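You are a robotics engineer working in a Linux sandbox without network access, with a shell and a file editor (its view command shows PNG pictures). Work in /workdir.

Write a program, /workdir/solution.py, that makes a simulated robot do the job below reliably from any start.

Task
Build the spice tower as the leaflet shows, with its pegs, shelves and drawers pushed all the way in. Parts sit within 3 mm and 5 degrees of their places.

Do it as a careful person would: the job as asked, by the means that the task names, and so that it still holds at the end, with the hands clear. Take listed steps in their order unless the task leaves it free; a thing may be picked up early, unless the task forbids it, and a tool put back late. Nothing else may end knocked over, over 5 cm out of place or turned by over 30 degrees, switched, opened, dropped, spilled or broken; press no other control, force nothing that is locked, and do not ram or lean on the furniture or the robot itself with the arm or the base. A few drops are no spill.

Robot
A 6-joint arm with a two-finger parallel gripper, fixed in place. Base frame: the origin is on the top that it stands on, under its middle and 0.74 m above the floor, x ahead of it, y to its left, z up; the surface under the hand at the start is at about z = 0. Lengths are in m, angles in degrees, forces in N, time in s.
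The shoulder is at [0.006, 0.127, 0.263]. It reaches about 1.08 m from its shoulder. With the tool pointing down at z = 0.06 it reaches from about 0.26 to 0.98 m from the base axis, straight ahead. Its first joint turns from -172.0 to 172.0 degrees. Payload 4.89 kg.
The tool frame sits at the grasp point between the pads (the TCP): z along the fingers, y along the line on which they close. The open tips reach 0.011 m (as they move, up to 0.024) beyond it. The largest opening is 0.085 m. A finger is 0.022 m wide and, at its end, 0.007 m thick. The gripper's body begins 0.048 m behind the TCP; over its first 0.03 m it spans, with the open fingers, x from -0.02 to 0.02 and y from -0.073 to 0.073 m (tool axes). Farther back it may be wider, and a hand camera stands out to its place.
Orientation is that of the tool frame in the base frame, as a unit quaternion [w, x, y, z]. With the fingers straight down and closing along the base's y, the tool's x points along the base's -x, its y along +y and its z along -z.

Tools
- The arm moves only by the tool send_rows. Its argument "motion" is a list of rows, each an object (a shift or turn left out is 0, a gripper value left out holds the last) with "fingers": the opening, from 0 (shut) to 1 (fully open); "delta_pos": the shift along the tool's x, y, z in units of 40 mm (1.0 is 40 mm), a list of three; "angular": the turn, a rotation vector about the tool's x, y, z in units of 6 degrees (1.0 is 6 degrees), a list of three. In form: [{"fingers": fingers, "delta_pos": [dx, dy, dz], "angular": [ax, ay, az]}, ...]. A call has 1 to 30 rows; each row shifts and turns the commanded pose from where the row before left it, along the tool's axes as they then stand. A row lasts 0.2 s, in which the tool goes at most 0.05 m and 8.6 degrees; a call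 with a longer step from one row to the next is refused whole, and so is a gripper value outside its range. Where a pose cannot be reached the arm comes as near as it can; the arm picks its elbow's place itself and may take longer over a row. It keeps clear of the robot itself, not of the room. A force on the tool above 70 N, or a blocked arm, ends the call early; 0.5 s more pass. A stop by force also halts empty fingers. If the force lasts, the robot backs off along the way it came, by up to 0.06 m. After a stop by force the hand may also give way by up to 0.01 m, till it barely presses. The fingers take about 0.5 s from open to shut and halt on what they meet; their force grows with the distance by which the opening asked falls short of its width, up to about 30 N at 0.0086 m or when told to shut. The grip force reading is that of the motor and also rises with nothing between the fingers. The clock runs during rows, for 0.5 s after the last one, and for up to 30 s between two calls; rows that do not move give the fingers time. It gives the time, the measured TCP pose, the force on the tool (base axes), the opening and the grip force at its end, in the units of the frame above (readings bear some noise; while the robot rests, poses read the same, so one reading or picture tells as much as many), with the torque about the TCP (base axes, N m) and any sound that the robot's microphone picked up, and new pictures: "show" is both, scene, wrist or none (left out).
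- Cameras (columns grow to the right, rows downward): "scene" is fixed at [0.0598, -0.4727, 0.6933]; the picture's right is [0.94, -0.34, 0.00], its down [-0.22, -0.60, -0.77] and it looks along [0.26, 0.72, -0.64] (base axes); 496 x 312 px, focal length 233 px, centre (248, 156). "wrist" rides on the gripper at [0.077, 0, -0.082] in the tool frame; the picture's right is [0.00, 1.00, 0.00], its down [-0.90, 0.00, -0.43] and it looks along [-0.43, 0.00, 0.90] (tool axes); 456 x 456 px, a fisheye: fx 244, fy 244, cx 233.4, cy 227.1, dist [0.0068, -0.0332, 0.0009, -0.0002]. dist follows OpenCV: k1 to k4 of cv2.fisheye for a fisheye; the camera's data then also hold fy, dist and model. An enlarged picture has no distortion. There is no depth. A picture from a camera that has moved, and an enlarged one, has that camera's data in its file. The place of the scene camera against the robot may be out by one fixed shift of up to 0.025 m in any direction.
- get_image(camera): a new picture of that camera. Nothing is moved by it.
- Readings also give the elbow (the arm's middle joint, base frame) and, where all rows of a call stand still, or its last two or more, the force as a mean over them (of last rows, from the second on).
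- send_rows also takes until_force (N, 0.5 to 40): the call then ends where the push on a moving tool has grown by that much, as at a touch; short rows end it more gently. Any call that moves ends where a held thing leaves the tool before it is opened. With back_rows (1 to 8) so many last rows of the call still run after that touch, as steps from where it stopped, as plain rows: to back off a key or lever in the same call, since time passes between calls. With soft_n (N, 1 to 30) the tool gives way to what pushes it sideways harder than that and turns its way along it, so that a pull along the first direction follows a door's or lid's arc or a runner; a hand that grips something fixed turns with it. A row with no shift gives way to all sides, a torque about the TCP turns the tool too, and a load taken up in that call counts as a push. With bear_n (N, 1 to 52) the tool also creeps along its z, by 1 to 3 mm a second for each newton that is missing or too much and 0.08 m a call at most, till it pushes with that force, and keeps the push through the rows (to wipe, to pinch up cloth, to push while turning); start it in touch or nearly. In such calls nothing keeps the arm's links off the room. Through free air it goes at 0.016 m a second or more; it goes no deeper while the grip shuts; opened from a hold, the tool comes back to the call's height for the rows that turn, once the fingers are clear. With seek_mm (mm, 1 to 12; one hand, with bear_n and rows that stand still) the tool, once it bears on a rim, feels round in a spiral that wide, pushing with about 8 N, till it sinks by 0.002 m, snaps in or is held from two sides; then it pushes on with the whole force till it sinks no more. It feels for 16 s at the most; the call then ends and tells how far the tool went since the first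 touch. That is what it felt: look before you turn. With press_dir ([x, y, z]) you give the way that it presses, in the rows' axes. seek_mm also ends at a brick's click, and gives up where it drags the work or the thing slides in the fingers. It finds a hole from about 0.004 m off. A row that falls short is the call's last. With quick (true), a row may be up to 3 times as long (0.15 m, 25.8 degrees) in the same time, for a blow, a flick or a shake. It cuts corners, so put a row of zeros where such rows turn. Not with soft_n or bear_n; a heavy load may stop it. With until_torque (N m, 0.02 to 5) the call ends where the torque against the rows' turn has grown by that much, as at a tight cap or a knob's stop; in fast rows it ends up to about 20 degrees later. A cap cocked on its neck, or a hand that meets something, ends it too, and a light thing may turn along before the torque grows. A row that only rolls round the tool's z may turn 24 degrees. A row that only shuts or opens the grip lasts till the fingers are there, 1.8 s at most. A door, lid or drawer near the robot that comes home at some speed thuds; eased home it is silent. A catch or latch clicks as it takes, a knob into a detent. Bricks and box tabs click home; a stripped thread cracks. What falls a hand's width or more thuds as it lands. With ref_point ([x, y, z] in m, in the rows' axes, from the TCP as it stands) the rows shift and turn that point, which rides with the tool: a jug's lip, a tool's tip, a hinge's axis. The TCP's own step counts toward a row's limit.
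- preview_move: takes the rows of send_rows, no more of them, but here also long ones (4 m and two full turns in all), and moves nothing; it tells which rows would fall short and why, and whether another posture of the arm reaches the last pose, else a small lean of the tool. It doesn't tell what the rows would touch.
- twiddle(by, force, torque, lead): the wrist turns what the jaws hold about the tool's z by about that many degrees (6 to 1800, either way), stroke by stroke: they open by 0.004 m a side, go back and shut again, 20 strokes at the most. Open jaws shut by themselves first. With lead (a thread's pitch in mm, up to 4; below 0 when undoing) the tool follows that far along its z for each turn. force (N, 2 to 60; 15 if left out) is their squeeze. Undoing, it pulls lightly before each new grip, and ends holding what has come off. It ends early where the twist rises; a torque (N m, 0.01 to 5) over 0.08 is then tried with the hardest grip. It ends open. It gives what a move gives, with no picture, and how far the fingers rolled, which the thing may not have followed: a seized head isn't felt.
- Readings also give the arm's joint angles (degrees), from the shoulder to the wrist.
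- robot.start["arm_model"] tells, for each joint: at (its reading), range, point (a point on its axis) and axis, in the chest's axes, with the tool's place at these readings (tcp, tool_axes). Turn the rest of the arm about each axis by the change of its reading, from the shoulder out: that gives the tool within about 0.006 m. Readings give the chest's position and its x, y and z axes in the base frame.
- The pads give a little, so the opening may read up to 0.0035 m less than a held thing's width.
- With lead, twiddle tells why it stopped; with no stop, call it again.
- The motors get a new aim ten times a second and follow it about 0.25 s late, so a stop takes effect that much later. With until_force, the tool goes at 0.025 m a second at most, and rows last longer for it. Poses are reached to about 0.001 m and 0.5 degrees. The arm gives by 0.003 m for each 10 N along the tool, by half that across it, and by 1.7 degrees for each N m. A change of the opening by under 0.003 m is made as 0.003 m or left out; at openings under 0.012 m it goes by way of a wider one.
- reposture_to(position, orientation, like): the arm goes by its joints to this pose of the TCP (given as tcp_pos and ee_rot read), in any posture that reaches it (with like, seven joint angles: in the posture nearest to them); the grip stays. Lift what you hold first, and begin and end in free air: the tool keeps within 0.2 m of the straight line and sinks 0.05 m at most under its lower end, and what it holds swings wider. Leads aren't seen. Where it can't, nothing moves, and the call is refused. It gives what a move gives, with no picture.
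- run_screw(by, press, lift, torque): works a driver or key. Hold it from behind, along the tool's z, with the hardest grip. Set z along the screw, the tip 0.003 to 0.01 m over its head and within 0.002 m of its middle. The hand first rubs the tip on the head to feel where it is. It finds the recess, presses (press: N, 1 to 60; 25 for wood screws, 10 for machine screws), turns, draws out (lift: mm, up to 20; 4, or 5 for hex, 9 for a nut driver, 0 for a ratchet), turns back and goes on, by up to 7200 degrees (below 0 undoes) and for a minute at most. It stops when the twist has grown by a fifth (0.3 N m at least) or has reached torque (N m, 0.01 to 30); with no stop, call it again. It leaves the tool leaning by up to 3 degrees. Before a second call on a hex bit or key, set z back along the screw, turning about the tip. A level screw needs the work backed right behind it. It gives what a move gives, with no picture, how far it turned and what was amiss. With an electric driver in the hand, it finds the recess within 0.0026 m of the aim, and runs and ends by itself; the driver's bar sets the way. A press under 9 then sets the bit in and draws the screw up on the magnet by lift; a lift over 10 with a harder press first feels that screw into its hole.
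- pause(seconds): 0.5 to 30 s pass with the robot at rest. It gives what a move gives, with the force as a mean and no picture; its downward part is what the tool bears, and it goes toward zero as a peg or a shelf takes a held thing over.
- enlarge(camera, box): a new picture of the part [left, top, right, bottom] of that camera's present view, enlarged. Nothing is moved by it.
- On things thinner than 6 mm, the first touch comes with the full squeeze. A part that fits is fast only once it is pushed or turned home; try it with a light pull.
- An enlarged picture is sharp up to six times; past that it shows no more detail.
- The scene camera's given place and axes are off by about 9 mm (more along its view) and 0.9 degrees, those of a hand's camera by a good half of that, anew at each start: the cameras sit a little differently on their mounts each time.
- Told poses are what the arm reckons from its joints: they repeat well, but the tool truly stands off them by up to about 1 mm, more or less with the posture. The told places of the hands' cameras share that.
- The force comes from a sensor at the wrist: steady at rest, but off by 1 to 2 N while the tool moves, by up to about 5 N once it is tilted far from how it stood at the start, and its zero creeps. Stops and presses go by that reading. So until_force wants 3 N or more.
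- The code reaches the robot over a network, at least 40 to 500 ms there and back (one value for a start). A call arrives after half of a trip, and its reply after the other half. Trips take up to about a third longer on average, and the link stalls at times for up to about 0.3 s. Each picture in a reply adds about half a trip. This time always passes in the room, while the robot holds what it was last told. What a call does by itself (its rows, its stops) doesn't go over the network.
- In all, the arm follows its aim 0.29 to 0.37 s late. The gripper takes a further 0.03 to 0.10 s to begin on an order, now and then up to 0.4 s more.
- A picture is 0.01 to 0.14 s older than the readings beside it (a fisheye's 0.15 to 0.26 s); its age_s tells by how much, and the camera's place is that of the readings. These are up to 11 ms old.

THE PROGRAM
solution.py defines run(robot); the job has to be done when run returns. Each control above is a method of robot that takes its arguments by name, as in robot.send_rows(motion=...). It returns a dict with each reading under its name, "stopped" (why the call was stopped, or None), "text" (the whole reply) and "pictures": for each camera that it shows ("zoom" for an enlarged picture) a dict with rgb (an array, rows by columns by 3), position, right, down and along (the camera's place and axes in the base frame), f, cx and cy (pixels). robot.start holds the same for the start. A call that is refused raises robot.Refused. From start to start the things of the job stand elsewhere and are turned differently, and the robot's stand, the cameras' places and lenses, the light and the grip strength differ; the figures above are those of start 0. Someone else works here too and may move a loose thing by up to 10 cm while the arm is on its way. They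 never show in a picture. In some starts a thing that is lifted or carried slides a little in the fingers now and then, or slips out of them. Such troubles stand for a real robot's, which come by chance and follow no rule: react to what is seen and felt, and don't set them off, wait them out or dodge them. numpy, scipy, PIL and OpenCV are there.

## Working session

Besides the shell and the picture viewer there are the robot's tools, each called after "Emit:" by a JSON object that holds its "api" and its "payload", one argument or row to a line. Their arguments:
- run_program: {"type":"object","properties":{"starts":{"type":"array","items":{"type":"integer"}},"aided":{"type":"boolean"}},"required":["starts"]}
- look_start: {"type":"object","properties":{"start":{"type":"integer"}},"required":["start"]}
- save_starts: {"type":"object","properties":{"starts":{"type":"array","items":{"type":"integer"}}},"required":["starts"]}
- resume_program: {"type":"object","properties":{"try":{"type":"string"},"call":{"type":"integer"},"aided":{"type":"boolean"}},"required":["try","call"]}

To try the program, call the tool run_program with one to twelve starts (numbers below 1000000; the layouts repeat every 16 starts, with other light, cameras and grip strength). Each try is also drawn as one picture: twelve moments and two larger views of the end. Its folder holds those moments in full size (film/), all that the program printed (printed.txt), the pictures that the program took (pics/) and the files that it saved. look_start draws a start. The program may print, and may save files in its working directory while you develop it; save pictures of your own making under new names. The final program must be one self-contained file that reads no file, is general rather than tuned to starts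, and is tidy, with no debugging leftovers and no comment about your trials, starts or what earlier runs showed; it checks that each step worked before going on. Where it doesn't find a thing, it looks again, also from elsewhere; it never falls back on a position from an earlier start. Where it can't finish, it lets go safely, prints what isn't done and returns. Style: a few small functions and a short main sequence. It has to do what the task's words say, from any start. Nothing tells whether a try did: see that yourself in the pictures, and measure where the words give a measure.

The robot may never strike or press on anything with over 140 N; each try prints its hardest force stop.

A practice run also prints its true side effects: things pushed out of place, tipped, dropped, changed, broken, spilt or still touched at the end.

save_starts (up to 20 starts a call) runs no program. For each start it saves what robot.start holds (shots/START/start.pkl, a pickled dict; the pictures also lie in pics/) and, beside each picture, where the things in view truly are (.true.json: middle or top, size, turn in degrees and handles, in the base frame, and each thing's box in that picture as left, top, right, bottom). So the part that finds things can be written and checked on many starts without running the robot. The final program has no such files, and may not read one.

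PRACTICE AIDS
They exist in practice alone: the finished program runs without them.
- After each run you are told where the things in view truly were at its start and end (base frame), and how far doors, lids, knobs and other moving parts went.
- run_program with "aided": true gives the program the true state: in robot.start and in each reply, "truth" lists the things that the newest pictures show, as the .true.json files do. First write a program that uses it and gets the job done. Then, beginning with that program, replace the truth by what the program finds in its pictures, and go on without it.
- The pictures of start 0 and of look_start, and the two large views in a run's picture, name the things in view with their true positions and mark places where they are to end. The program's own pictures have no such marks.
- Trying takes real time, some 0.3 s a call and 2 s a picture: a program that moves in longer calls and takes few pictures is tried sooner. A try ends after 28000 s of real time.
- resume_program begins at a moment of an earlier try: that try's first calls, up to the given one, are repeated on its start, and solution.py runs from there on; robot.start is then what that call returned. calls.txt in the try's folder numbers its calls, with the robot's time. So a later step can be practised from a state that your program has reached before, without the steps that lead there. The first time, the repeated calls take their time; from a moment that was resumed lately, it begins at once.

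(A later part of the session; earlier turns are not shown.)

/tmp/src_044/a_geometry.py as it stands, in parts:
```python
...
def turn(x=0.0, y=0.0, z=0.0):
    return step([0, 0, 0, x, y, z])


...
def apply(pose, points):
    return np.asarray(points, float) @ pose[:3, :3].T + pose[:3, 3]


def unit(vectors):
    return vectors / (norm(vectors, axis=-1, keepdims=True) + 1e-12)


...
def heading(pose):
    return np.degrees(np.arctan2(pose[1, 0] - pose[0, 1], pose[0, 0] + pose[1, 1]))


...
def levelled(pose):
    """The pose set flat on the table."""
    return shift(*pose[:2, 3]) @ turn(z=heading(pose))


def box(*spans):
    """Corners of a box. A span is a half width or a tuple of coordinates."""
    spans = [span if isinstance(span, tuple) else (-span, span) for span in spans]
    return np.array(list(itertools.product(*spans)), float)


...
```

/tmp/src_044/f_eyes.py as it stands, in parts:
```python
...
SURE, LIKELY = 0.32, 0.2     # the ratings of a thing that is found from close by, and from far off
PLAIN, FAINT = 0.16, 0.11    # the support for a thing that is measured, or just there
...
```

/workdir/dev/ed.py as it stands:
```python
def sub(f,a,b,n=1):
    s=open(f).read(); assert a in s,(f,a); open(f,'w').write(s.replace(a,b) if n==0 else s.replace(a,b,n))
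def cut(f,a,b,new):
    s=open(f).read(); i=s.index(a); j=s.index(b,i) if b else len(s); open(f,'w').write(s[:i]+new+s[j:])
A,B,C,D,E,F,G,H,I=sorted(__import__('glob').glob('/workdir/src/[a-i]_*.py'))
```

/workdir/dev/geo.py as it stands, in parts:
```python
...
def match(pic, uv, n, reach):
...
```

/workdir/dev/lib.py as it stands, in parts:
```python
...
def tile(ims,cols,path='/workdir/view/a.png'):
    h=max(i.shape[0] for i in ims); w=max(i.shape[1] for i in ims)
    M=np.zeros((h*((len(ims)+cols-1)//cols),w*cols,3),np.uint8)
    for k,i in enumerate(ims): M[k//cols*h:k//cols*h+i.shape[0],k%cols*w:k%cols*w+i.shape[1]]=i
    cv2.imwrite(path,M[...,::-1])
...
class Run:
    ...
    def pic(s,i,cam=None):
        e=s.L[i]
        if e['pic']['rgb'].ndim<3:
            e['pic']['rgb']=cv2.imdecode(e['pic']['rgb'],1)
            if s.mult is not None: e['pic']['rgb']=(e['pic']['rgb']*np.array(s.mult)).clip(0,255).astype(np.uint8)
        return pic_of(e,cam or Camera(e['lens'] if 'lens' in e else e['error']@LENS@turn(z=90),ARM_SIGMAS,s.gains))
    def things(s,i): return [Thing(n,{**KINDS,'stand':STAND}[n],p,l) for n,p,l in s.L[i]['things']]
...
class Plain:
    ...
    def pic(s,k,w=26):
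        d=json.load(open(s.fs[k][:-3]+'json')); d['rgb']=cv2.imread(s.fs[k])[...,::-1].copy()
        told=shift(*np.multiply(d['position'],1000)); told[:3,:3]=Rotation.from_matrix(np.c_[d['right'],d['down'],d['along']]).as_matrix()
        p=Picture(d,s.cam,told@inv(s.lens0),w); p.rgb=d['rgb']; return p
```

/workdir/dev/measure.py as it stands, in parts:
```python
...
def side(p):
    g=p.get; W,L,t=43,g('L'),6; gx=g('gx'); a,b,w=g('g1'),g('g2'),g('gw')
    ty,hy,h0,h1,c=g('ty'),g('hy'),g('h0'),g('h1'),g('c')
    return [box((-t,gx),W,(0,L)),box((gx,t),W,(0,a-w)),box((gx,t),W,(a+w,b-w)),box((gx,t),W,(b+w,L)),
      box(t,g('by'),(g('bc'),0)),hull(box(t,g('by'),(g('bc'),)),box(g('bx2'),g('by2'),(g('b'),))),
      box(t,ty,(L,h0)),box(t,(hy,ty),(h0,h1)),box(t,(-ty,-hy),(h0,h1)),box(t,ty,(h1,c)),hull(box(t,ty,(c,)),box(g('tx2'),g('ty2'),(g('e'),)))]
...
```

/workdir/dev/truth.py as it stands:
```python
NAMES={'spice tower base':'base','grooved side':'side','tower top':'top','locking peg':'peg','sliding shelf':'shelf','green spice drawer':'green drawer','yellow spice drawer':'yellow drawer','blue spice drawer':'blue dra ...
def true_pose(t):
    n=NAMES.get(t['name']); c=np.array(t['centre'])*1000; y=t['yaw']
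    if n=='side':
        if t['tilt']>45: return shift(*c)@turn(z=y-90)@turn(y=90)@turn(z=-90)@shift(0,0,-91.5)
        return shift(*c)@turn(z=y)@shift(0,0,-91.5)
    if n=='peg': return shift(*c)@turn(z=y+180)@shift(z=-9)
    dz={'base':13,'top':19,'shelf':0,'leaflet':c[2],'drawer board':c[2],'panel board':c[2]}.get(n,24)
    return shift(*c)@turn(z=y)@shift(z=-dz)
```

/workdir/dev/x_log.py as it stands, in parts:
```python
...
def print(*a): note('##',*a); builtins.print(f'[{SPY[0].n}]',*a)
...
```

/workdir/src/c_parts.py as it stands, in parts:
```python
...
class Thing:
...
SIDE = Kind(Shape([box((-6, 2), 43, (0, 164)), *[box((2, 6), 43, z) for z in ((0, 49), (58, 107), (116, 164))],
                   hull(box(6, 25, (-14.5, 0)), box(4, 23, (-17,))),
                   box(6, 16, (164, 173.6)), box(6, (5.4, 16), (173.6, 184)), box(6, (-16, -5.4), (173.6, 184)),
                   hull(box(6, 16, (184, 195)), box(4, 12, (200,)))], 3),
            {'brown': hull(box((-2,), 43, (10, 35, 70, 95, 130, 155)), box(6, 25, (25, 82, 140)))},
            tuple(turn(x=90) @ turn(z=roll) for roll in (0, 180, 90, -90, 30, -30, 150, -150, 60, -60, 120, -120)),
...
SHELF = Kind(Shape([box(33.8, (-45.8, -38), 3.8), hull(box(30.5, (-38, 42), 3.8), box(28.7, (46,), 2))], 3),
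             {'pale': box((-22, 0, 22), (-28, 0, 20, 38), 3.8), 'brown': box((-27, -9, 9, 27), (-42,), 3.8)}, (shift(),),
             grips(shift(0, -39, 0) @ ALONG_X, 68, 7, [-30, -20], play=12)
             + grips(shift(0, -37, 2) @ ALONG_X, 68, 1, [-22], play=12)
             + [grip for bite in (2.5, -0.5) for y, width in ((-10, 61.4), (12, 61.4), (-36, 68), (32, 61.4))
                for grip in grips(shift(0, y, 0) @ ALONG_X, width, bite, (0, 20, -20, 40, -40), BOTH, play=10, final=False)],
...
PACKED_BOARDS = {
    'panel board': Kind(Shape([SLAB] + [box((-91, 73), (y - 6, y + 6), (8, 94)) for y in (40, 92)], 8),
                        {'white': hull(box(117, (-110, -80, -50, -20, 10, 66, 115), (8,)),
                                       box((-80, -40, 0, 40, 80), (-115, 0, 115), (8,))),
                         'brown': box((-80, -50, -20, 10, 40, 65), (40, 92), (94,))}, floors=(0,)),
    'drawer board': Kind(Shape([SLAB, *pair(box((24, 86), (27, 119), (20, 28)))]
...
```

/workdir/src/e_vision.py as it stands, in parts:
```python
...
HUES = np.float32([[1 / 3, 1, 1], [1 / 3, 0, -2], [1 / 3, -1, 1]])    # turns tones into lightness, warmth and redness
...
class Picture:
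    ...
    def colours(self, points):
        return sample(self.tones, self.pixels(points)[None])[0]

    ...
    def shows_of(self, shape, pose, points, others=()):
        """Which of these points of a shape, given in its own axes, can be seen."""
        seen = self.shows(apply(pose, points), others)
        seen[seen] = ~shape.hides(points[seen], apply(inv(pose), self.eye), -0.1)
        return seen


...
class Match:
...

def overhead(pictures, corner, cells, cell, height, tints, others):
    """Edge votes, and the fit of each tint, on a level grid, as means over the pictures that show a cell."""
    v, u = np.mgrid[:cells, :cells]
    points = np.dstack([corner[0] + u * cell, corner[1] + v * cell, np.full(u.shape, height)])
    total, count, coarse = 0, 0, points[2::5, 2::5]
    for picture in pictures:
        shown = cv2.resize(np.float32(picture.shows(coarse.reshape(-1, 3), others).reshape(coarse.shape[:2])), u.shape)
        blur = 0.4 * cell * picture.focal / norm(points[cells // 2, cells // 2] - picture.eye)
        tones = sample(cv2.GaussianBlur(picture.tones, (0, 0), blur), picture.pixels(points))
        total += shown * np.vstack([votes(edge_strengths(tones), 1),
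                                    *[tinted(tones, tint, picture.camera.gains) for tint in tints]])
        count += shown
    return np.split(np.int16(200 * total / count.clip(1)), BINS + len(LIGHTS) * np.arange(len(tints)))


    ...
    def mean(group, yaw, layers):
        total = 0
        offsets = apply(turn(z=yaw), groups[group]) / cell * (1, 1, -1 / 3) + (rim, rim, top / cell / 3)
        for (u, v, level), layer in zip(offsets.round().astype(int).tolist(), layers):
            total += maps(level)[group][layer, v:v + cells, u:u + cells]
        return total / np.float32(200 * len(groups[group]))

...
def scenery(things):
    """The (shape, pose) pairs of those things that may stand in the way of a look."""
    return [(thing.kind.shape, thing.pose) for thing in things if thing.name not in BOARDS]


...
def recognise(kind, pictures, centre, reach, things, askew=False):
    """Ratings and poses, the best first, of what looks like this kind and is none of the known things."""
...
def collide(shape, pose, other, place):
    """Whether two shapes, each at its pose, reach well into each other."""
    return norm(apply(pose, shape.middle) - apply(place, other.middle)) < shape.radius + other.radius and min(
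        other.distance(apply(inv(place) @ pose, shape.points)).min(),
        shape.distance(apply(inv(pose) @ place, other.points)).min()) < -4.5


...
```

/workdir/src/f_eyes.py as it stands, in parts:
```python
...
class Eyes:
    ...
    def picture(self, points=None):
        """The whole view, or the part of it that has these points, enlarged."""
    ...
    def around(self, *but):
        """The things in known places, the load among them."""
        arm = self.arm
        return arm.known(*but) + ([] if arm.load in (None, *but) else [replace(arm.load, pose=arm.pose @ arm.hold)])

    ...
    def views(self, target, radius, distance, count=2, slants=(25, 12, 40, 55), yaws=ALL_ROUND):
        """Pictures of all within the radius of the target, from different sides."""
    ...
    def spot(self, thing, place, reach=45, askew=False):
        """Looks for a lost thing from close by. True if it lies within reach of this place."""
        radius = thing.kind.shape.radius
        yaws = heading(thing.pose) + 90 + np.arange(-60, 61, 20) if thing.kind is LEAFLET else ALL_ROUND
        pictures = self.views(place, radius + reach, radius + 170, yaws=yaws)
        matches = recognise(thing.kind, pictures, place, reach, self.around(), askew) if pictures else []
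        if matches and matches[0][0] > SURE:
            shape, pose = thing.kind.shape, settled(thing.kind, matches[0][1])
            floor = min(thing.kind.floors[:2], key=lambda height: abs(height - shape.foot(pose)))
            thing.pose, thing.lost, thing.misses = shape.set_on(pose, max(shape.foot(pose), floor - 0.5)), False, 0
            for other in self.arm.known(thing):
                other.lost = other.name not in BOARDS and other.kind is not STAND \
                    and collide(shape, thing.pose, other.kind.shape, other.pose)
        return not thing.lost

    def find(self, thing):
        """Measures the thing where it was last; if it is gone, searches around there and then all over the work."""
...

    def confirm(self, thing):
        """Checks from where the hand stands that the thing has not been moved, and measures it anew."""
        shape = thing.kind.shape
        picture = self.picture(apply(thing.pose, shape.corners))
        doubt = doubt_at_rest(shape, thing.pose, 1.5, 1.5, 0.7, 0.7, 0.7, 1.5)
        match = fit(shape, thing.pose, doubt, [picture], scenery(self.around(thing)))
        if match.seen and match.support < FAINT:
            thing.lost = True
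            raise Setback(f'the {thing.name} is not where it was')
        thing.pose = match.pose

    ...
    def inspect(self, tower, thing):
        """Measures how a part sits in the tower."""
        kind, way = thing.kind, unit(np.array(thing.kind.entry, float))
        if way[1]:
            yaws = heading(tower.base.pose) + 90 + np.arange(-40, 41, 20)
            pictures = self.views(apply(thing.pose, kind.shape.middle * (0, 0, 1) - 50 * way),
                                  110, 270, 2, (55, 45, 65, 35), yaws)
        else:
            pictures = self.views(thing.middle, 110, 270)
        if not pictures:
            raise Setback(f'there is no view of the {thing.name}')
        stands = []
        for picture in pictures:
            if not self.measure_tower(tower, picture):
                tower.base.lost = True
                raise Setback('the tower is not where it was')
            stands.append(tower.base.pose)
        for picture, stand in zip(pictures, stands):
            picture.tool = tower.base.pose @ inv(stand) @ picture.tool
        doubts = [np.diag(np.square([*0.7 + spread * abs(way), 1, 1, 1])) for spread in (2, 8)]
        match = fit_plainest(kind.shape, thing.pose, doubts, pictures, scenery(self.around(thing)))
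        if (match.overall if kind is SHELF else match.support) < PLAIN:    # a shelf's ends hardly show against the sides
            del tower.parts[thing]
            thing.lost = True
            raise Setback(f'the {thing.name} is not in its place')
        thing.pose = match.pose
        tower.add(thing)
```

```bash
cd /workdir && cat src/g_plan.py | sed -n 1,140p; cat dev/t58.py dev/sheet.py; nproc
```

```text
# ---------------------------------------------------------------- choosing grips and places

STEEPEST = -0.35    # things are taken up and laid down with the tool pointing down by at least this much


def room(arm, thing, stations, slack=0):
    """The least clearance over tool poses and openings; it gives up at the first that has none."""
    gap = np.inf
    for pose, width in stations:
        gap = min(gap, -np.inf if joints_for(pose, slack) is None else arm.clearance(pose, width, ignore=thing))
        if gap <= 0:
            break
    return gap


def lifting(thing, pose, grip):
    """The poses through which a thing is lifted. If it swivels in the grip, it is first reared up on its far end."""
    shape, poses = thing.kind.shape, [pose]
    if grip.swivels:
        pads, axis = (pose @ grip.pose)[:3, 3], unit(np.cross(pose[:3, 2], (0, 0, 1)))
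        poses = [shape.set_on(swung(pose, pads, axis * angle), shape.foot(pose) + angle / 20)
                 for angle in np.linspace(0, max(tilt(pose) - 20, 0), 16)]
    return poses + [shift(z=25) @ poses[-1]]


def room_to_take(arm, thing, pose, grip):
    """The clearance for taking the thing up, or laying it down, at this pose."""
    tool = pose @ grip.pose
    if tool[2, 2] > STEEPEST or room(arm, thing, [(tool, grip.opening)]) <= 0:
        return -np.inf
    poses = lifting(thing, pose, grip)
    return room(arm, thing, [(tool @ shift(z=-back), grip.opening) for back in (0, 30, 60)]
                + [(lifted @ grip.pose, grip.width) for lifted in poses[:-1:3] + poses[-1:]])


def short_of(kind, seat, left):
    """The pose of a part that has so far left to go to its seat."""
    return seat @ shift(*-left * unit(np.array(kind.entry, float)))


def room_to_fit(arm, thing, seat, grip, run_up=40, slack=0):
    """The clearance for putting the thing into its seat, and how much is then left to push."""
    kind, length, seat = thing.kind, norm(thing.kind.entry), shift(z=thing.kind.lift) @ seat
    for left in np.linspace(0.65, 1, 4) * kind.pushed if kind.pushed else [0]:
        tool = short_of(kind, seat, left) @ grip.pose
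        gap = room(arm, thing, [(tool @ shift(z=-back), grip.opening) for back in (0, 30, 60)]
                   + [(short_of(kind, seat, far) @ grip.pose, grip.width) for far in (left, length, length + run_up)], slack)
        if gap > 0:
            break
    return gap, left


def choose_push(arm, thing, seat):
    """A way to push the part into its seat for which the hand has room, if there is one."""
    for push in thing.kind.pushes:
        if room(arm, thing, [(short_of(thing.kind, seat, far) @ push.pose, push.width) for far in (4, 70)]) > 0:
            return push


def obstacles(arm, thing, height):
    """The shapes and poses of what a thing at this height has to keep off; above a board, only its rack counts."""
    return [(RACKS[other.name] if other.name in BOARDS and height > 4 else other.kind.shape, other.pose)
            for other in arm.known(thing) if other.name not in BOARDS or height < 19] \
        + [(FORECOURT, other.pose) for other in arm.things if other.kind is BASE and thing.name.endswith('drawer')]


def free_space(arm, thing, pose):
    """How far the thing, at this pose, is from all others."""
    own = thing.kind.shape
    return min(min(shape.distance(apply(inv(place) @ pose, own.points)).min(),
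                   norm(outside(apply(inv(pose) @ place, shape.points), own.low, own.high), axis=1).min())
               for shape, place in obstacles(arm, thing, own.foot(pose)))


def fitting_grips(arm, thing, seat):
    """The grips with which the thing can be put into its seat; those that take a stretched arm come last."""
    start = short_of(thing.kind, seat, norm(thing.kind.entry) + 40)
    return sorted((grip for grip in thing.kind.grips if grip.final and room_to_fit(arm, thing, seat, grip)[0] > 0),
                  key=lambda grip: joints_for(start @ grip.pose, LEEWAY)[2] < 36)


def taking_grips(arm, thing, pose, candidates):
    return (grip for grip in candidates if room_to_take(arm, thing, pose, grip) > 0)


def untried(thing, pose, candidates):
    """Those of the grips that have not come to nothing twice on the thing at this pose."""
    here = [grip for grip, place in thing.tries if norm(between(place, pose)) < 8]
    return [grip for grip in candidates if here.count(grip) < 2]


def choose_part(arm, loose, seat):
    """Which of these like parts to take for the seat, the grips that fit there, and one that takes it as it lies."""
    fitting = fitting_grips(arm, loose[0], seat)
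    for thing in loose:
        for grip in taking_grips(arm, thing, thing.pose, untried(thing, thing.pose, fitting)):
            return thing, fitting, grip
    return loose[0], fitting, None


def inland(arm, spots):
    """How far the spots lie within the part of the table that the things of the job span."""
    corners = np.vstack([apply(thing.pose, thing.kind.shape.corners) for thing in arm.known() if thing.kind is not STAND])
    rim = ConvexHull(corners[corners[:, 2] < 10, :2]).equations
    return -(spots[..., :2] @ rim[:, :2].T + rim[:, 2]).max(-1)


def spare_spots(arm, thing):
    """Roomy spots on the boards and on the table between the things of the job, near to the thing if possible."""
    boards = [other.pose for other in arm.things if other.name in BOARDS]
    spots = np.vstack([apply(board, box(tuple(range(-400, 401, 25)), tuple(range(-300, 301, 25)), (0,))) for board in boards])
    spots = spots[inland(arm, spots) > 45]
    spots[:, 2] = 8 * np.any([(abs(apply(inv(board), spots)[:, :2]) < 92).all(1) for board in boards], axis=0)
    merits = -norm(spots - thing.middle, axis=1) / 25
    for height in (0, 8):
        level = spots[:, 2] == height
        gaps = [shape.distance(apply(inv(place), spots[level] + (0, 0, 5))) for shape, place in obstacles(arm, thing, height)]
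        merits[level] += np.min(gaps, axis=0).clip(max=thing.kind.shape.radius + 45)
    for _ in range(8):
        spot = spots[merits.argmax()]
        merits[norm(spots - spot, axis=1) < 70] = -np.inf
        yield spot


def spare_poses(arm, thing):
    """Poses in which the thing could be laid, at the spare spots or about where it is; roomy and near ones first."""
    shape = thing.kind.shape
    spots = [*spare_spots(arm, thing), (*thing.middle[:2], shape.foot(thing.pose))]
    stands = [shift(*spot) @ turn(z=yaw) for spot in spots for yaw in range(0, 360, 30)]
    poses = [stand @ lying(shape, lie, 0) for lie in thing.kind.lies[:thing.kind.steady] for stand in stands]
    if thing.kind is SIDE:
        board = next(other.pose for other in arm.things if other.name == 'panel board')
        poses = [board @ shift(x, y) @ turn(z=yaw + way) @ lying(shape, lie, 24) for lie in SIDE.lies[2:4] for way in BOTH
                 for x, y in ((-10, 66), (-30, 80), (10, 80)) for yaw in (0, 15, -15, 30, -30, 45, -45)] + poses
    spaces = [(min(free_space(arm, thing, pose), 40), norm(apply(pose, shape.middle) - thing.middle), pose) for pose in poses]
    return [pose for space, _, pose in sorted(spaces, key=lambda entry: entry[1] / 12 - entry[0]) if space > 4]


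exec(open('/workdir/dev/lib.py').read())
R=Plain('044_start128',(617,32,-81)); print(R.misfit); ims=[]
site=shift(721,-45)@turn(z=-36)
def inspect(R,ks,site,done,n,w=26,show=True):
    base=Thing('base',BASE,site); tower=Tower(base); R.arm.things=[base]
    for name,kind,place in PLAN[:n+1]:
        t=Thing(name,kind,site@place); R.arm.things.append(t); tower.add(t)
    tower.done=done; P=[R.pic(k,w) for k in ks]; stands=[]
    for p in P:
        ok=R.eyes.measure_tower(tower,p); stands.append(tower.base.pose); print('tower',ok,between(site,tower.base.pose))
    for p,s in zip(P,stands): p.tool=tower.base.pose@inv(s)@p.tool
    way=unit(np.array(kind.entry,float)); others=scenery(R.eyes.around(t)); seat=t.pose
    for sp in (2,8):
        m=fit(kind.shape,seat,np.diag(np.square([*0.7+sp*abs(way),1,1,1])),P,others); print(sp,round(m.support,3),round(m.seen,2),between(seat,m.pose))
    for p in P:
        o=Outline(kind.shape,m.pose,p,others); v=o.votes([np.zeros(6)],1)[:,0]; print('  n',len(v),'all',(o.weights@v/(o.weights.sum()+3)).round(2),'cross',(o.crosswise@v/(o.crosswise.sum()+3)).round(2),o.crosswise.sum().round())
        if show: ims.append(overlay(p,[(kind.shape,m.pose)],others,sc=1.3))
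    return P,tower,t
if __name__=='__main__':
    inspect(R,(135,136),site,5,5); inspect(R,(156,157),site,6,6)
    tile(ims[2:]+[cv2.resize(R.pic(k).rgb,None,fx=1.3,fy=1.3) for k in (156,157)],2)
"sheet.py run from to stride [px cols]: contact sheet of a run's own pictures (by order)"
import sys,glob,cv2,numpy as np
r,a,b,s=sys.argv[1],*map(int,sys.argv[2:5]); px=int(sys.argv[5]) if len(sys.argv)>5 else 170; cols=int(sys.argv[6]) if len(sys.argv)>6 else 8
fs=sorted(glob.glob(f'/workdir/runs/{r}/pics/*.png'),key=lambda f:int(f.split('/')[-1].split('_')[0]))[2:]
calls=[l.split()[0] for l in open(f'/workdir/runs/{r}/calls.txt') if l.split()[-1] in('enlarge','get_image')]
ims=[]
for k in range(a,min(b,len(fs)),s):
    im=cv2.resize(cv2.imread(fs[k]),(px,px),interpolation=cv2.INTER_AREA); cv2.putText(im,f'{k} c{calls[k] if k<len(calls) else "?"}',(2,11),0,.42,(255,0,255),1); ims.append(im)
ims+=[0*ims[0]]*(-len(ims)%cols)
cv2.imwrite('/workdir/view/a.png',np.vstack([np.hstack(ims[k:k+cols]) for k in range(0,len(ims),cols)])); print(len(fs),len(calls))
2
```

```bash
cd /workdir && ls runs/*/log.pkl | tr '\n' ' '; echo; cat > dev/t61.py <<'EOF'
exec(open('/workdir/dev/lib.py').read())
R=Plain('044_start123',(375,-437,-158)); print(R.misfit)
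ims=[cv2.resize(R.pic(k,85).rgb,(380,380)) for k in range(18,30)]
for k,im in zip(range(18,30),ims): cv2.putText(im,str(k),(2,15),0,.6,(255,0,255),2)
tile(ims,4)
EOF
python3 dev/t61.py; grep -n "side" runs/044_start123/*.txt | head -20; ls runs/044_start123
```

```text
runs/005_start5/log.pkl runs/006_start5/log.pkl runs/007_start5/log.pkl runs/008_start5/log.pkl runs/010_start0/log.pkl runs/010_start1/log.pkl runs/010_start2/log.pkl runs/010_start3/log.pkl runs/011_start20/log.pkl runs/011_start21/log.pkl runs/011_start22/log.pkl runs/011_start23/log.pkl runs/011_start24/log.pkl runs/011_start25/log.pkl runs/011_start26/log.pkl runs/011_start27/log.pkl runs/011_start28/log.pkl runs/011_start29/log.pkl runs/011_start30/log.pkl runs/011_start31/log.pkl runs/012_start14/log.pkl runs/012_start4/log.pkl runs/013_start14/log.pkl runs/013_start4/log.pkl runs/014_start32/log.pkl runs/014_start33/log.pkl runs/014_start37/log.pkl runs/014_start39/log.pkl runs/014_start41/log.pkl runs/014_start43/log.pkl runs/014_start44/log.pkl runs/014_start46/log.pkl runs/015_start4/log.pkl runs/015_start9/log.pkl runs/017_start4/log.pkl runs/017_start9/log.pkl runs/019_start0/log.pkl runs/019_start1/log.pkl runs/019_start10/log.pkl runs/019_start14/log.pkl runs/019_start5/log.pkl runs/019_start9/log.pkl runs/020_start0/log.pkl runs/020_start1/log.pkl runs/020_start10/log.pkl runs/020_start14/log.pkl runs/020_start2/log.pkl runs/020_start22/log.pkl runs/020_start23/log.pkl runs/020_start27/log.pkl runs/020_start3/log.pkl runs/020_start5/log.pkl runs/020_start8/log.pkl runs/020_start9/log.pkl runs/021_start0/log.pkl runs/021_start1/log.pkl runs/021_start14/log.pkl runs/021_start22/log.pkl runs/021_start27/log.pkl runs/021_start28/log.pkl runs/021_start29/log.pkl runs/021_start3/log.pkl runs/021_start31/log.pkl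 runs/021_start5/log.pkl runs/021_start8/log.pkl runs/021_start9/log.pkl runs/022_start0/log.pkl runs/022_start14/log.pkl runs/022_start22/log.pkl runs/022_start28/log.pkl runs/022_start29/log.pkl runs/022_start3/log.pkl runs/022_start31/log.pkl runs/022_start9/log.pkl runs/023_start0/log.pkl runs/023_start14/log.pkl runs/023_start22/log.pkl runs/023_start29/log.pkl runs/023_start3/log.pkl runs/023_start9/log.pkl runs/024_start48/log.pkl runs/024_start49/log.pkl runs/024_start50/log.pkl runs/024_start51/log.pkl runs/024_start52/log.pkl runs/024_start55/log.pkl runs/024_start57/log.pkl runs/024_start58/log.pkl runs/024_start59/log.pkl runs/024_start60/log.pkl runs/024_start61/log.pkl runs/024_start62/log.pkl runs/028_start1/log.pkl runs/028_start1021/log.pkl runs/028_start1025/log.pkl runs/028_start1046/log.pkl runs/028_start1051/log.pkl runs/028_start14/log.pkl runs/028_start3/log.pkl runs/028_start49/log.pkl runs/028_start50/log.pkl runs/028_start51/log.pkl runs/028_start59/log.pkl runs/028_start9/log.pkl runs/031_start1021/log.pkl runs/031_start1025/log.pkl runs/031_start59/log.pkl runs/031_start64/log.pkl runs/031_start65/log.pkl runs/031_start66/log.pkl runs/031_start67/log.pkl runs/031_start68/log.pkl runs/031_start69/log.pkl runs/031_start70/log.pkl runs/031_start71/log.pkl runs/031_start9/log.pkl runs/032_start66/log.pkl runs/032_start67/log.pkl runs/032_start71/log.pkl runs/032_start72/log.pkl runs/032_start73/log.pkl runs/032_start74/log.pkl runs/032_start75/log.pkl runs/032_start76/log.pkl runs/032_start77/log.pkl runs/032_start78/log.pkl runs/032_start79/log.pkl runs/032_start80/log.pkl runs/034_start66/log.pkl runs/034_start67/log.pkl runs/034_start75/log.pkl runs/034_start76/log.pkl runs/034_start81/log.pkl runs/034_start82/log.pkl runs/034_start83/log.pkl runs/034_start84/log.pkl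 runs/034_start85/log.pkl runs/034_start86/log.pkl runs/034_start87/log.pkl runs/034_start88/log.pkl runs/036_start84/log.pkl runs/037_start89/log.pkl runs/037_start91/log.pkl runs/037_start92/log.pkl runs/037_start93/log.pkl runs/037_start94/log.pkl runs/042_start89/log.pkl runs/043_start89/log.pkl 
1.1863274043704903
calls.txt
film
film.png
pics
printed.txt
solution.py
```

View /workdir/view/a.png

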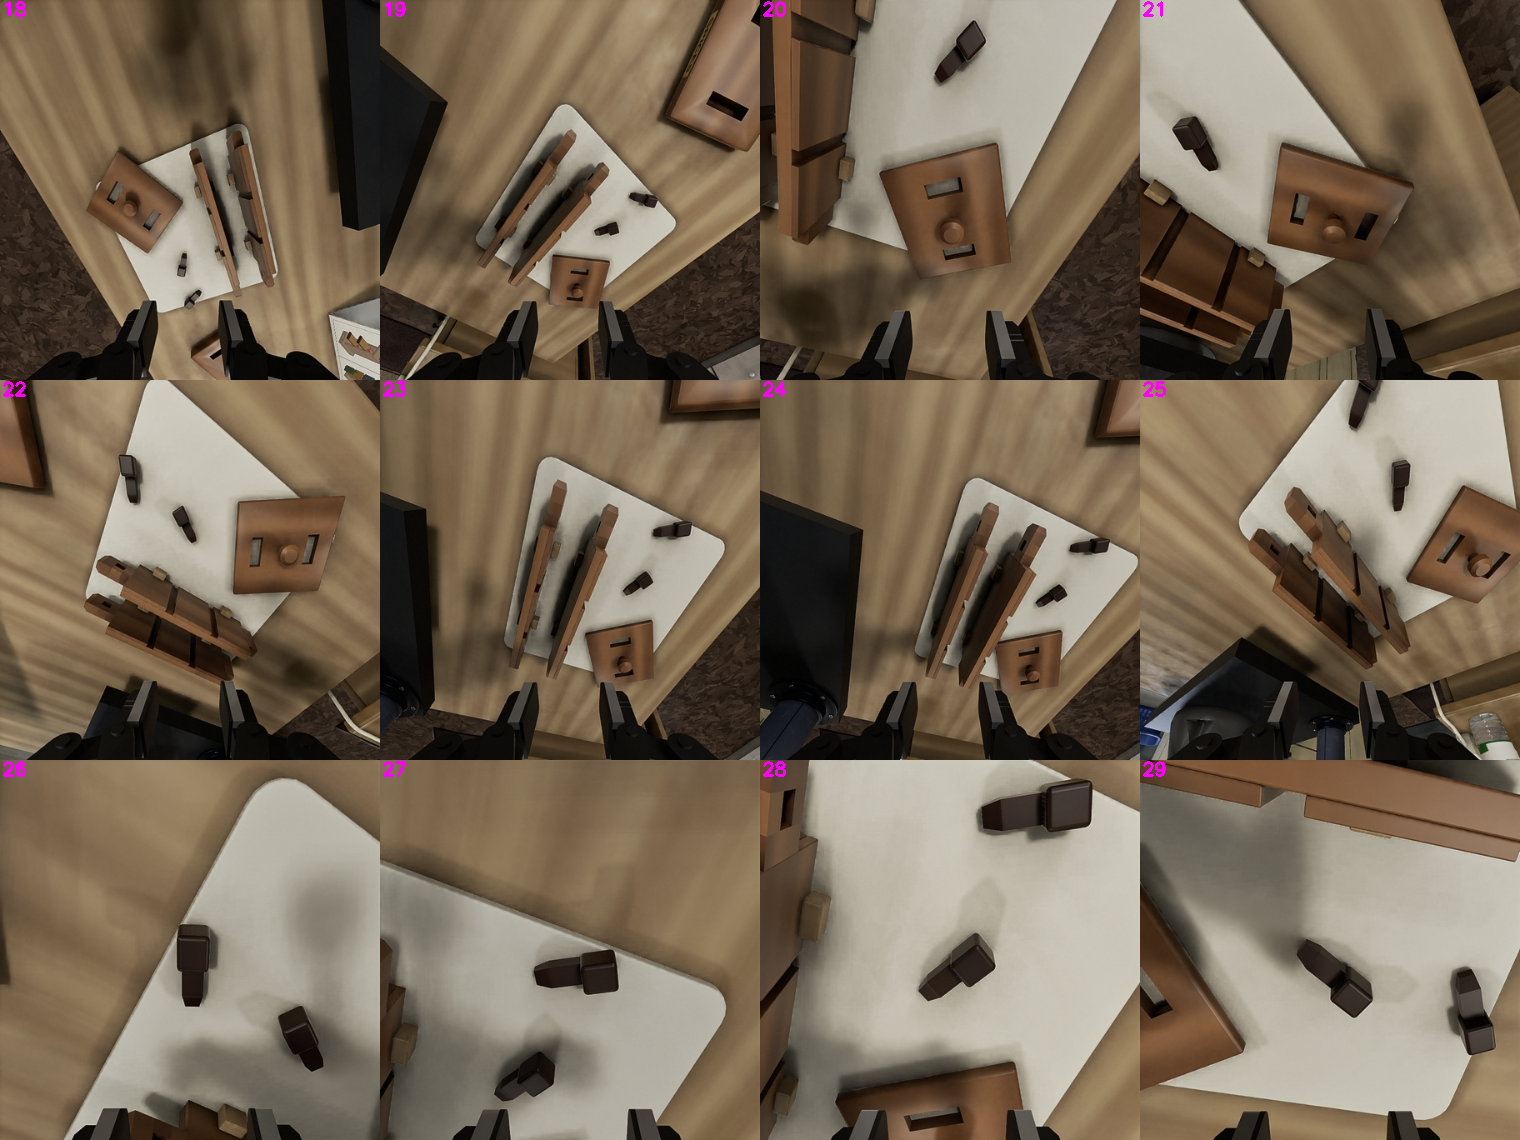

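```bash
cd /workdir && cat > dev/t62.py <<'EOF'
exec(open('/workdir/dev/lib.py').read())
def groove_depth(pose,p,others):
    rows=[]
    ys=np.arange(-35,36,5.)
    out=[]
    for z in (53.5,111.5):
        L=[];S=[]
        for dz in (-11,0,11):
            pts=np.c_[0*ys+6,ys,0*ys+z+dz]
            L.append((p.colours(apply(pose,pts))@HUES)[:,0]); S.append(p.shows_of(SIDE.shape,pose,pts+(0.3,0,0),others))
        seen=np.all(S,0)
        out+=list((np.minimum(L[0],L[2])-L[1])[seen])
    return np.array(out)
res=[]
for d in sorted(glob.glob('/workdir/runs/03[1-7]_*/log.pkl')):
    d=d.split('/')[-2]
    try: R=Run(d)
    except Exception as e: print(d,e); continue
    # things after the survey of the parts
    ks=[i for i,e in enumerate(R.L) if e['tag']=='spot']
    first=next((i for i,e in enumerate(R.L) if sum(n=='side' for n,_,_ in e['things'])==2),None)
    if first is None: continue
    T=R.things(first); sides=[t for t in T if t.name=='side']
    for i in range(first-6,first+4):
        if i<0 or R.L[i]['tag']!='spot': continue
        p=R.pic(i)
        for t in sides:
            others=scenery([u for u in T if u is not t])
            for f in (0,180):
                pose=t.pose@turn(z=f); ang=np.degrees(np.arcsin(unit(apply(inv(pose),p.eye)-(6,0,82))[0]))
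                v=groove_depth(pose,p,others)
                if len(v)>=8: res.append((d,i,f,ang,len(v),np.median(v),np.mean(v)))
pickle.dump(res,open('/tmp/groove.pkl','wb'))
for f in (0,180):
    for a,b in ((0,8),(8,14),(14,20),(20,30),(30,90)):
        v=np.array([r[5] for r in res if r[2]==f and a<=r[3]<b])
        if len(v): print(f,a,b,len(v),np.percentile(v,[0,2,10,50,90,98,100]))
print([(r[0],r[1],round(r[3]),r[4],round(r[5],2)) for r in res if r[3]>14 and ((r[2]==0 and r[5]<0.12) or (r[2]==180 and r[5]>0.03))])
EOF
time python3 dev/t62.py
```

```text
0 0 8 59 [-0.25 -0.07 -0.03  0.44  0.69  0.96  1.2 ]
0 8 14 53 [0.24 0.29 0.31 0.5  1.08 1.14 1.21]
0 14 20 43 [0.18 0.27 0.34 0.47 0.6  0.79 0.97]
0 20 30 63 [0.21 0.22 0.34 0.44 0.81 0.85 0.89]
0 30 90 35 [0.3  0.31 0.33 0.47 0.54 0.59 0.62]
180 0 8 42 [-0.08 -0.06 -0.05 -0.02 -0.01 -0.   -0.  ]
180 8 14 39 [-0.06 -0.06 -0.04 -0.03 -0.02 -0.01 -0.  ]
180 14 20 27 [-0.07 -0.06 -0.04 -0.02 -0.02 -0.01 -0.01]
180 20 30 55 [-0.09 -0.06 -0.04 -0.02 -0.01 -0.   -0.  ]
180 30 90 8 [-0.03 -0.03 -0.03 -0.02 -0.01 -0.   -0.  ]
[]
real	0m11.927s
user	0m10.329s
sys	0m1.429s
```

```bash
cd /workdir && cat > /tmp/e1.py <<'EOF'
exec(open('dev/ed.py').read())
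sub(E,'''def overhead(pictures,''','''def groove_support(pose, picture, others):
    """How plainly the grooves of a side at this pose show as dark stripes, from -1 to 1; 0 if its face is not in view."""
    strips = [box((6.2,), tuple(range(-35, 36, 5)), (53.5 + off, 111.5 + off)) for off in (-11, 0, 11)]
    seen = np.all([picture.shows_of(SIDE.shape, pose, strip, others) for strip in strips], axis=0)
    if seen.sum() < 8 or unit(apply(inv(pose), picture.eye) - SIDE.shape.middle)[0] < 0.2:
        return 0
    below, inside, above = (picture.colours(apply(pose, strip))[seen].mean(1) for strip in strips)
    return np.clip(np.median(np.minimum(below, above) - inside) / 0.1 - 1, -1, 1)


def overhead(pictures,''')
sub(F,'''                    and collide(shape, thing.pose, other.kind.shape, other.pose)
''','''                    and collide(shape, thing.pose, other.kind.shape, other.pose)
            if thing.kind is SIDE:
                self.find_grooves(thing, pictures)
''')
sub(F,'''    def confirm(self, thing):''','''    def find_grooves(self, side, pictures):
        """Turns a side's frame so that the grooves are in the right face. If the pictures leave that open, it takes more."""
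        flipped, others = side.pose @ turn(z=180), scenery(self.around(side))

        def verdict(views):
            return sum(groove_support(side.pose, view, others) - groove_support(flipped, view, others) for view in views)

        if abs(verdict(pictures)) < 1.5:
            pictures = pictures + self.views(side.middle, 120, 280, 2, (35, 45, 25),
                                             heading(side.pose) + np.array([0, 25, -25, 180, 155, 205]))
        if verdict(pictures) < 0:
            side.pose = flipped

    def confirm(self, thing):''')
sub(F,"if (match.overall if kind is SHELF else match.support) < PLAIN:    # a shelf's ends hardly show against the sides",
      "if (match.overall < LIKELY if kind is SHELF else match.support < PLAIN):    # a shelf's ends hardly show")
EOF
python3 /tmp/e1.py; grep -n "overall" src/*.py; cat > dev/t61.py <<'EOF'
exec(open('/workdir/dev/lib.py').read())
R=Plain('044_start123',(375,-437,-158)); print(R.misfit)
P=[R.pic(k,85) for k in (18,19)]
c=apply(P[0].pose,(0,0,380))*(1,1,0)
b=recognise(PACKED_BOARDS['panel board'],P,c,200,[]); board=Thing('panel board',PACKED_BOARDS['panel board'],levelled(b[0][1])); print(b[0][0],board.middle,heading(board.pose))
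T=[board]; ims=[]
for ks,spot in (((22,23),(-9,40,51)),((24,25),(-9,92,51))):
    P=[R.pic(k,85) for k in ks]; m=recognise(SIDE,P,apply(board.pose,spot),45,T)
    print([(round(r,3),(inv(board.pose)@q)[:3,0].round(1)) for r,q in m[:4]])
    q=m[0][1]
    print([(groove_support(q,p,scenery(T)),groove_support(q@turn(z=180),p,scenery(T))) for p in P])
    T.append(Thing('side',SIDE,q))
EOF
python3 dev/t61.py
```

```text
src/e_vision.py:176:    overall: float = 0   # the same without regard to the crosswise ones
src/f_eyes.py:223:        if (match.overall < LIKELY if kind is SHELF else match.support < PLAIN):    # a shelf's ends hardly show
1.1863274043704903
0.5284100164358928 [ 102.58 -418.15   47.  ] -0.3140333403536675
[(np.float64(0.542), array([ 0., -1., -0.])), (np.float64(0.517), array([ 0., -1., -0.])), (np.float64(0.491), array([ 0., -1., -0.])), (np.float64(0.487), array([0., 1., 0.]))]
[(np.float32(1.0), 0), (0, 0)]
[(np.float64(0.487), array([0., 1., 0.])), (np.float64(0.487), array([0., 1., 0.])), (np.float64(0.47), array([0., 1., 0.])), (np.float64(0.464), array([-0., -1., -0.]))]
[(0, 0), (0, np.float32(1.0))]
```

```bash
cd /workdir && cat > /tmp/e1.py <<'EOF'
exec(open('dev/ed.py').read())
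cut(F,'    def find_grooves(','    def confirm(','''    def find_grooves(self, side, pictures):
        """Turns a side's frame so that the grooves are at its +x. If no picture shows them, it looks at each face."""
        faces, others = [side.pose, side.pose @ turn(z=180)], scenery(self.around(side))

        def supports():
            return np.array([[groove_support(face, picture, others) for picture in pictures] for face in faces])

        for face in faces:
            if supports().max() < 1:
                pictures = pictures + self.views(side.middle, 120, 280, 1, (35, 45, 25), heading(face) + np.array([180, 155, 205]))
        side.pose = faces[supports().sum(1).argmax()]

''')
sub(F,'''                pictures = pictures + self.views(side.middle, 120, 280, 1, (35, 45, 25), heading(face) + np.array([180, 155, 205]))
''','''                yaws = heading(face) + 180 + np.array([0, -25, 25])
                pictures = pictures + self.views(side.middle, 120, 280, 1, (35, 45, 25), yaws)
''')
EOF
python3 /tmp/e1.py; sed -n 140,260p src/d_arm.py; grep -n "" runs/044_start128/calls.txt | sed -n '395,470p' | cut -c1-110 | awk '{printf "%s | ", $0} END {print ""}'; cat runs/044_start128/printed.txt | head -30
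```

```text
            centre = next(thing.middle for thing in self.things if thing.kind is BASE)
            options = [*options, *detours(start, end, self.hold, self.load.kind.shape, centre)]
        ways = (joint_way([self.aim, *knots, goal]) for knots in options)
        return sorted(ways, key=self.toll) if self.load else ways

    def way_to(self, goal):
        """A short, low way to the goal that is well clear of everything, else the safest; None if there is none."""
        ends = [(pose, self.clearance(pose, laden=True)) for pose in (self.aim, goal)]
        best, lowest = None, np.inf
        for out in (np.copy, self.way_out) if all(np.isfinite(gap) for _, gap in ends) else ():
            for way in self.ways(out(self.aim), out(goal), goal):
                toll = self.toll(way)
                risk = self.risk(way, ends, lowest - toll)
                if risk + toll < lowest:
                    best, lowest = way, risk + toll
                    if risk < 40:
                        return way
            if best and lowest - self.toll(best) < 600:
                break
        return best

    def travel(self, goal):
        way = self.way_to(goal)
        if not way:
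            raise Setback('there is no clear way for the arm')
        self.go(way)

    def go(self, way):
        """Follows a way that should be free. After a knock it backs off, and trusts nothing nearby to be in its place."""
        start = self.aim
        if not self.follow(way):
            here = np.argmin([norm(between(self.pose, pose)) for pose in way])
            self.mistrust(self.pose[:3, 3], 150)
            self.slide([start, *way][here::-1][:3], 60)
            raise Setback('the arm was stopped on its way', 5)

    def recover(self):
        """Comes back from a pose at the very end of the arm's reach."""
        if self.haven is not self.aim:
            self.slide(self.haven, 40)

    def fingers(self, opening):
        self.reply = self.robot.send_rows(motion=[{'fingers': min(opening / 85, 1)}])

    def release(self):
        """Takes note that the load is no longer held, and gives it."""
        thing, self.load = self.load, None
        thing.pose = self.pose @ self.hold
        return thing


def raised(pose, height):
    """The pose lifted to the height, and drawn in towards the shoulder as far as it needs to be."""
    lifted = shift(z=max(0, height - pose[2, 3])) @ pose
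    inward = unit((SHOULDER - pose[:3, 3]) * [1, 1, 0])
    options = (shift(*inward * distance) @ lifted for distance in range(0, 300, 25))
    return next((option for option in options if joints_for(option, LEEWAY - 2) is not None), pose)


def climb(pose, height):
    return [pose] + [raised(pose, z) for z in np.arange(height, pose[2, 3], -90)[::-1]]


def routes(start, end, grip):
    """Lists of poses to pass between two, from low to high.

    A load is kept low and over the straight line if possible; one that swivels is only turned about the vertical.
    """
    shares = np.arange(1, 8) / 8
    for height in (0, 100, 170, 240, 310, 380, 450, 520):
        up, down = climb(start, height), climb(end, height)
        if grip and grip.swivels:
            angle, across = heading(down[-1] @ inv(up[-1])), (down[-1] - up[-1])[:3, 3]
            for whole in (angle, angle - 360 * np.sign(angle)):
                yield up + [shift(*across * share) @ swung(up[-1], up[-1][:3, 3], (0, 0, whole * share))
                            for share in shares] + down[::-1]
        elif grip:
            tools = [arm_frames(joints)[3] for joints in np.linspace(joints_for(start, LEEWAY), joints_for(end, LEEWAY), 5)[1:4]]
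            arch = [raised(shift(*(start + (end - start) * share - tool)[:3, 3]) @ tool, height)
                    for share, tool in zip(shares[1::2], tools)]
            for ends in sorted({min(height, 130), height}):
                yield climb(start, ends) + arch + climb(end, ends)[::-1]
        yield up + down[::-1]
    for height in (380, 520):
        yield climb(start, height) + [HUB] + climb(end, height)[::-1]


def detours(start, end, hold, shape, centre):
    """Lists of poses that take a load round the centre near the table, and raise it only at the end."""
    first, last = (complex(*(apply(pose @ hold, shape.middle) - centre)[:2]) for pose in (start, end))
    joints, shares = [joints_for(pose, LEEWAY) for pose in (start, end)], np.linspace(0, 1, 9)
    angle = np.angle(last / first)
    sweeps = (0, angle, angle - 2 * np.pi * np.sign(angle))
    for turning in (shares, 2 * shares, 2 * shares - 1):
        lies = [arm_frames(joints[0] + (joints[1] - joints[0]) * share)[3] @ hold for share in turning.clip(0, 1)]
        for height, radius, sweep in itertools.product((35, 85, 125), (140, 175, 210), sweeps):
            track = np.linspace(abs(first), abs(last), 9).clip(radius) * np.exp(1j * (np.angle(first) + sweep * shares))
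            tools = [shift(*centre[:2] + (spot.real, spot.imag)) @ lying(shape, lie, height) @ inv(hold)
                     for spot, lie in zip(track, lies)]
            up, down = height - shape.foot(start @ hold), shape.foot(end @ hold) - height
            if all(joints_for(tool, LEEWAY - 4) is not None for tool in tools):
                yield [start, shift(z=max(up, 0)) @ start, *tools,
                       shift(z=max(down, 0)) @ tools[-1], shift(z=max(-down, 0)) @ end, end]


def joint_way(poses):
    """Tool poses, a row apart, along straight lines in joint space; it starts and ends gently."""
    knots = [joints_for(pose, LEEWAY) for pose in poses]
    if any(knot is None for knot in knots):
        return []
    joints = np.vstack([np.linspace(a, b, 2 + int(abs(b - a).max() / 6)) for a, b in zip(knots, knots[1:])])
    tools = [arm_frames(q)[3] for q in joints]
    changes = np.array([between(a, b) for a, b in zip(tools, tools[1:])])
    effort = np.r_[0, np.cumsum(np.maximum(norm(changes[:, :3], axis=1) / 42, norm(changes[:, 3:], axis=1) / 7.2))]
    paces = np.ones(int(effort[-1]) + 3)
    paces[[0, -1]] = 0.5
    marks = np.cumsum(paces) / paces.sum() * effort[-1]
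    return [arm_frames([np.interp(mark, effort, column) for column in joints.T])[3] for mark in marks]


395:395 897.6 s send_rows | 396:396 897.9 s enlarge | 397:397 902.2 s send_rows | 398:398 902.5 s enlarge | 399:399 904.8 s send_rows | 400:400 909.3 s send_rows | 401:401 909.6 s enlarge | 402:402 911.5 s send_rows | 403:403 915.0 s send_rows | 404:404 915.3 s enlarge | 405:405 917.4 s send_rows | 406:406 919.3 s send_rows | 407:407 919.6 s enlarge | 408:408 928.2 s send_rows | 409:409 928.7 s enlarge | 410:410 929.3 s enlarge | 411:411 932.2 s send_rows | 412:412 932.5 s enlarge | 413:413 933.2 s enlarge | 414:414 935.4 s send_rows | 415:415 937.4 s send_rows | 416:416 939.3 s send_rows | 417:417 941.4 s send_rows | 418:418 943.9 s send_rows | 419:419 946.3 s send_rows | 420:420 948.8 s send_rows | 421:421 951.3 s send_rows | 422:422 953.8 s send_rows | 423:423 955.0 s send_rows | 424:424 957.3 s send_rows | 425:425 958.8 s send_rows | 426:426 961.1 s send_rows | 427:427 961.4 s enlarge | 428:428 964.0 s send_rows | 429:429 966.8 s send_rows | 430:430 969.3 s send_rows | 431:431 971.6 s send_rows | 432:432 973.9 s send_rows | 433:433 975.7 s send_rows | 434:434 977.6 s send_rows | 435:435 979.9 s send_rows | 436:436 982.4 s send_rows | 437:437 982.7 s enlarge | 438:438 985.7 s send_rows | 439:439 986.0 s enlarge | 440:440 989.2 s send_rows | 441:441 994.4 s send_rows | 442:442 994.7 s enlarge | 443:443 996.4 s send_rows | 444:444 999.7 s send_rows | 445:445 1000.0 s enlarge | 446:446 1002.1 s send_rows | 447:447 1004.0 s send_rows | 448:448 1004.3 s enlarge | 449:449 1013.0 s send_rows | 450:450 1013.3 s enlarge | 451:451 1015.5 s send_rows | 452:452 1018.0 s send_rows | 453:453 1019.9 s send_rows | 454:454 1021.8 s send_rows | 455:455 1023.0 s send_rows | 456:456 1025.3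 s send_rows | 457:457 1027.6 s send_rows | 458:458 1027.9 s enlarge | 459:459 1032.2 s send_rows | 460:460 1032.5 s enlarge | 461:461 1035.7 s send_rows | 462:462 1040.2 s send_rows | 463:463 1040.5 s enlarge | 464:464 1042.5 s send_rows | 465:465 1045.8 s send_rows | 466:466 1046.1 s enlarge | 467:467 1048.2 s send_rows | 468:468 1050.1 s send_rows | 469:469 1050.4 s enlarge | 470:470 1056.7 s send_rows | 
Setback: the side does not go in.
Setback: the shelf slipped out of the fingers.
Setback: the shelf is not in its place.
Setback: the shelf is nowhere to be seen.
Setback: the shelf is nowhere to be seen.
Setback: the shelf is nowhere to be seen.
Setback: the shelf is nowhere to be seen.
Not done: shelf, green drawer, yellow drawer, blue drawer
```

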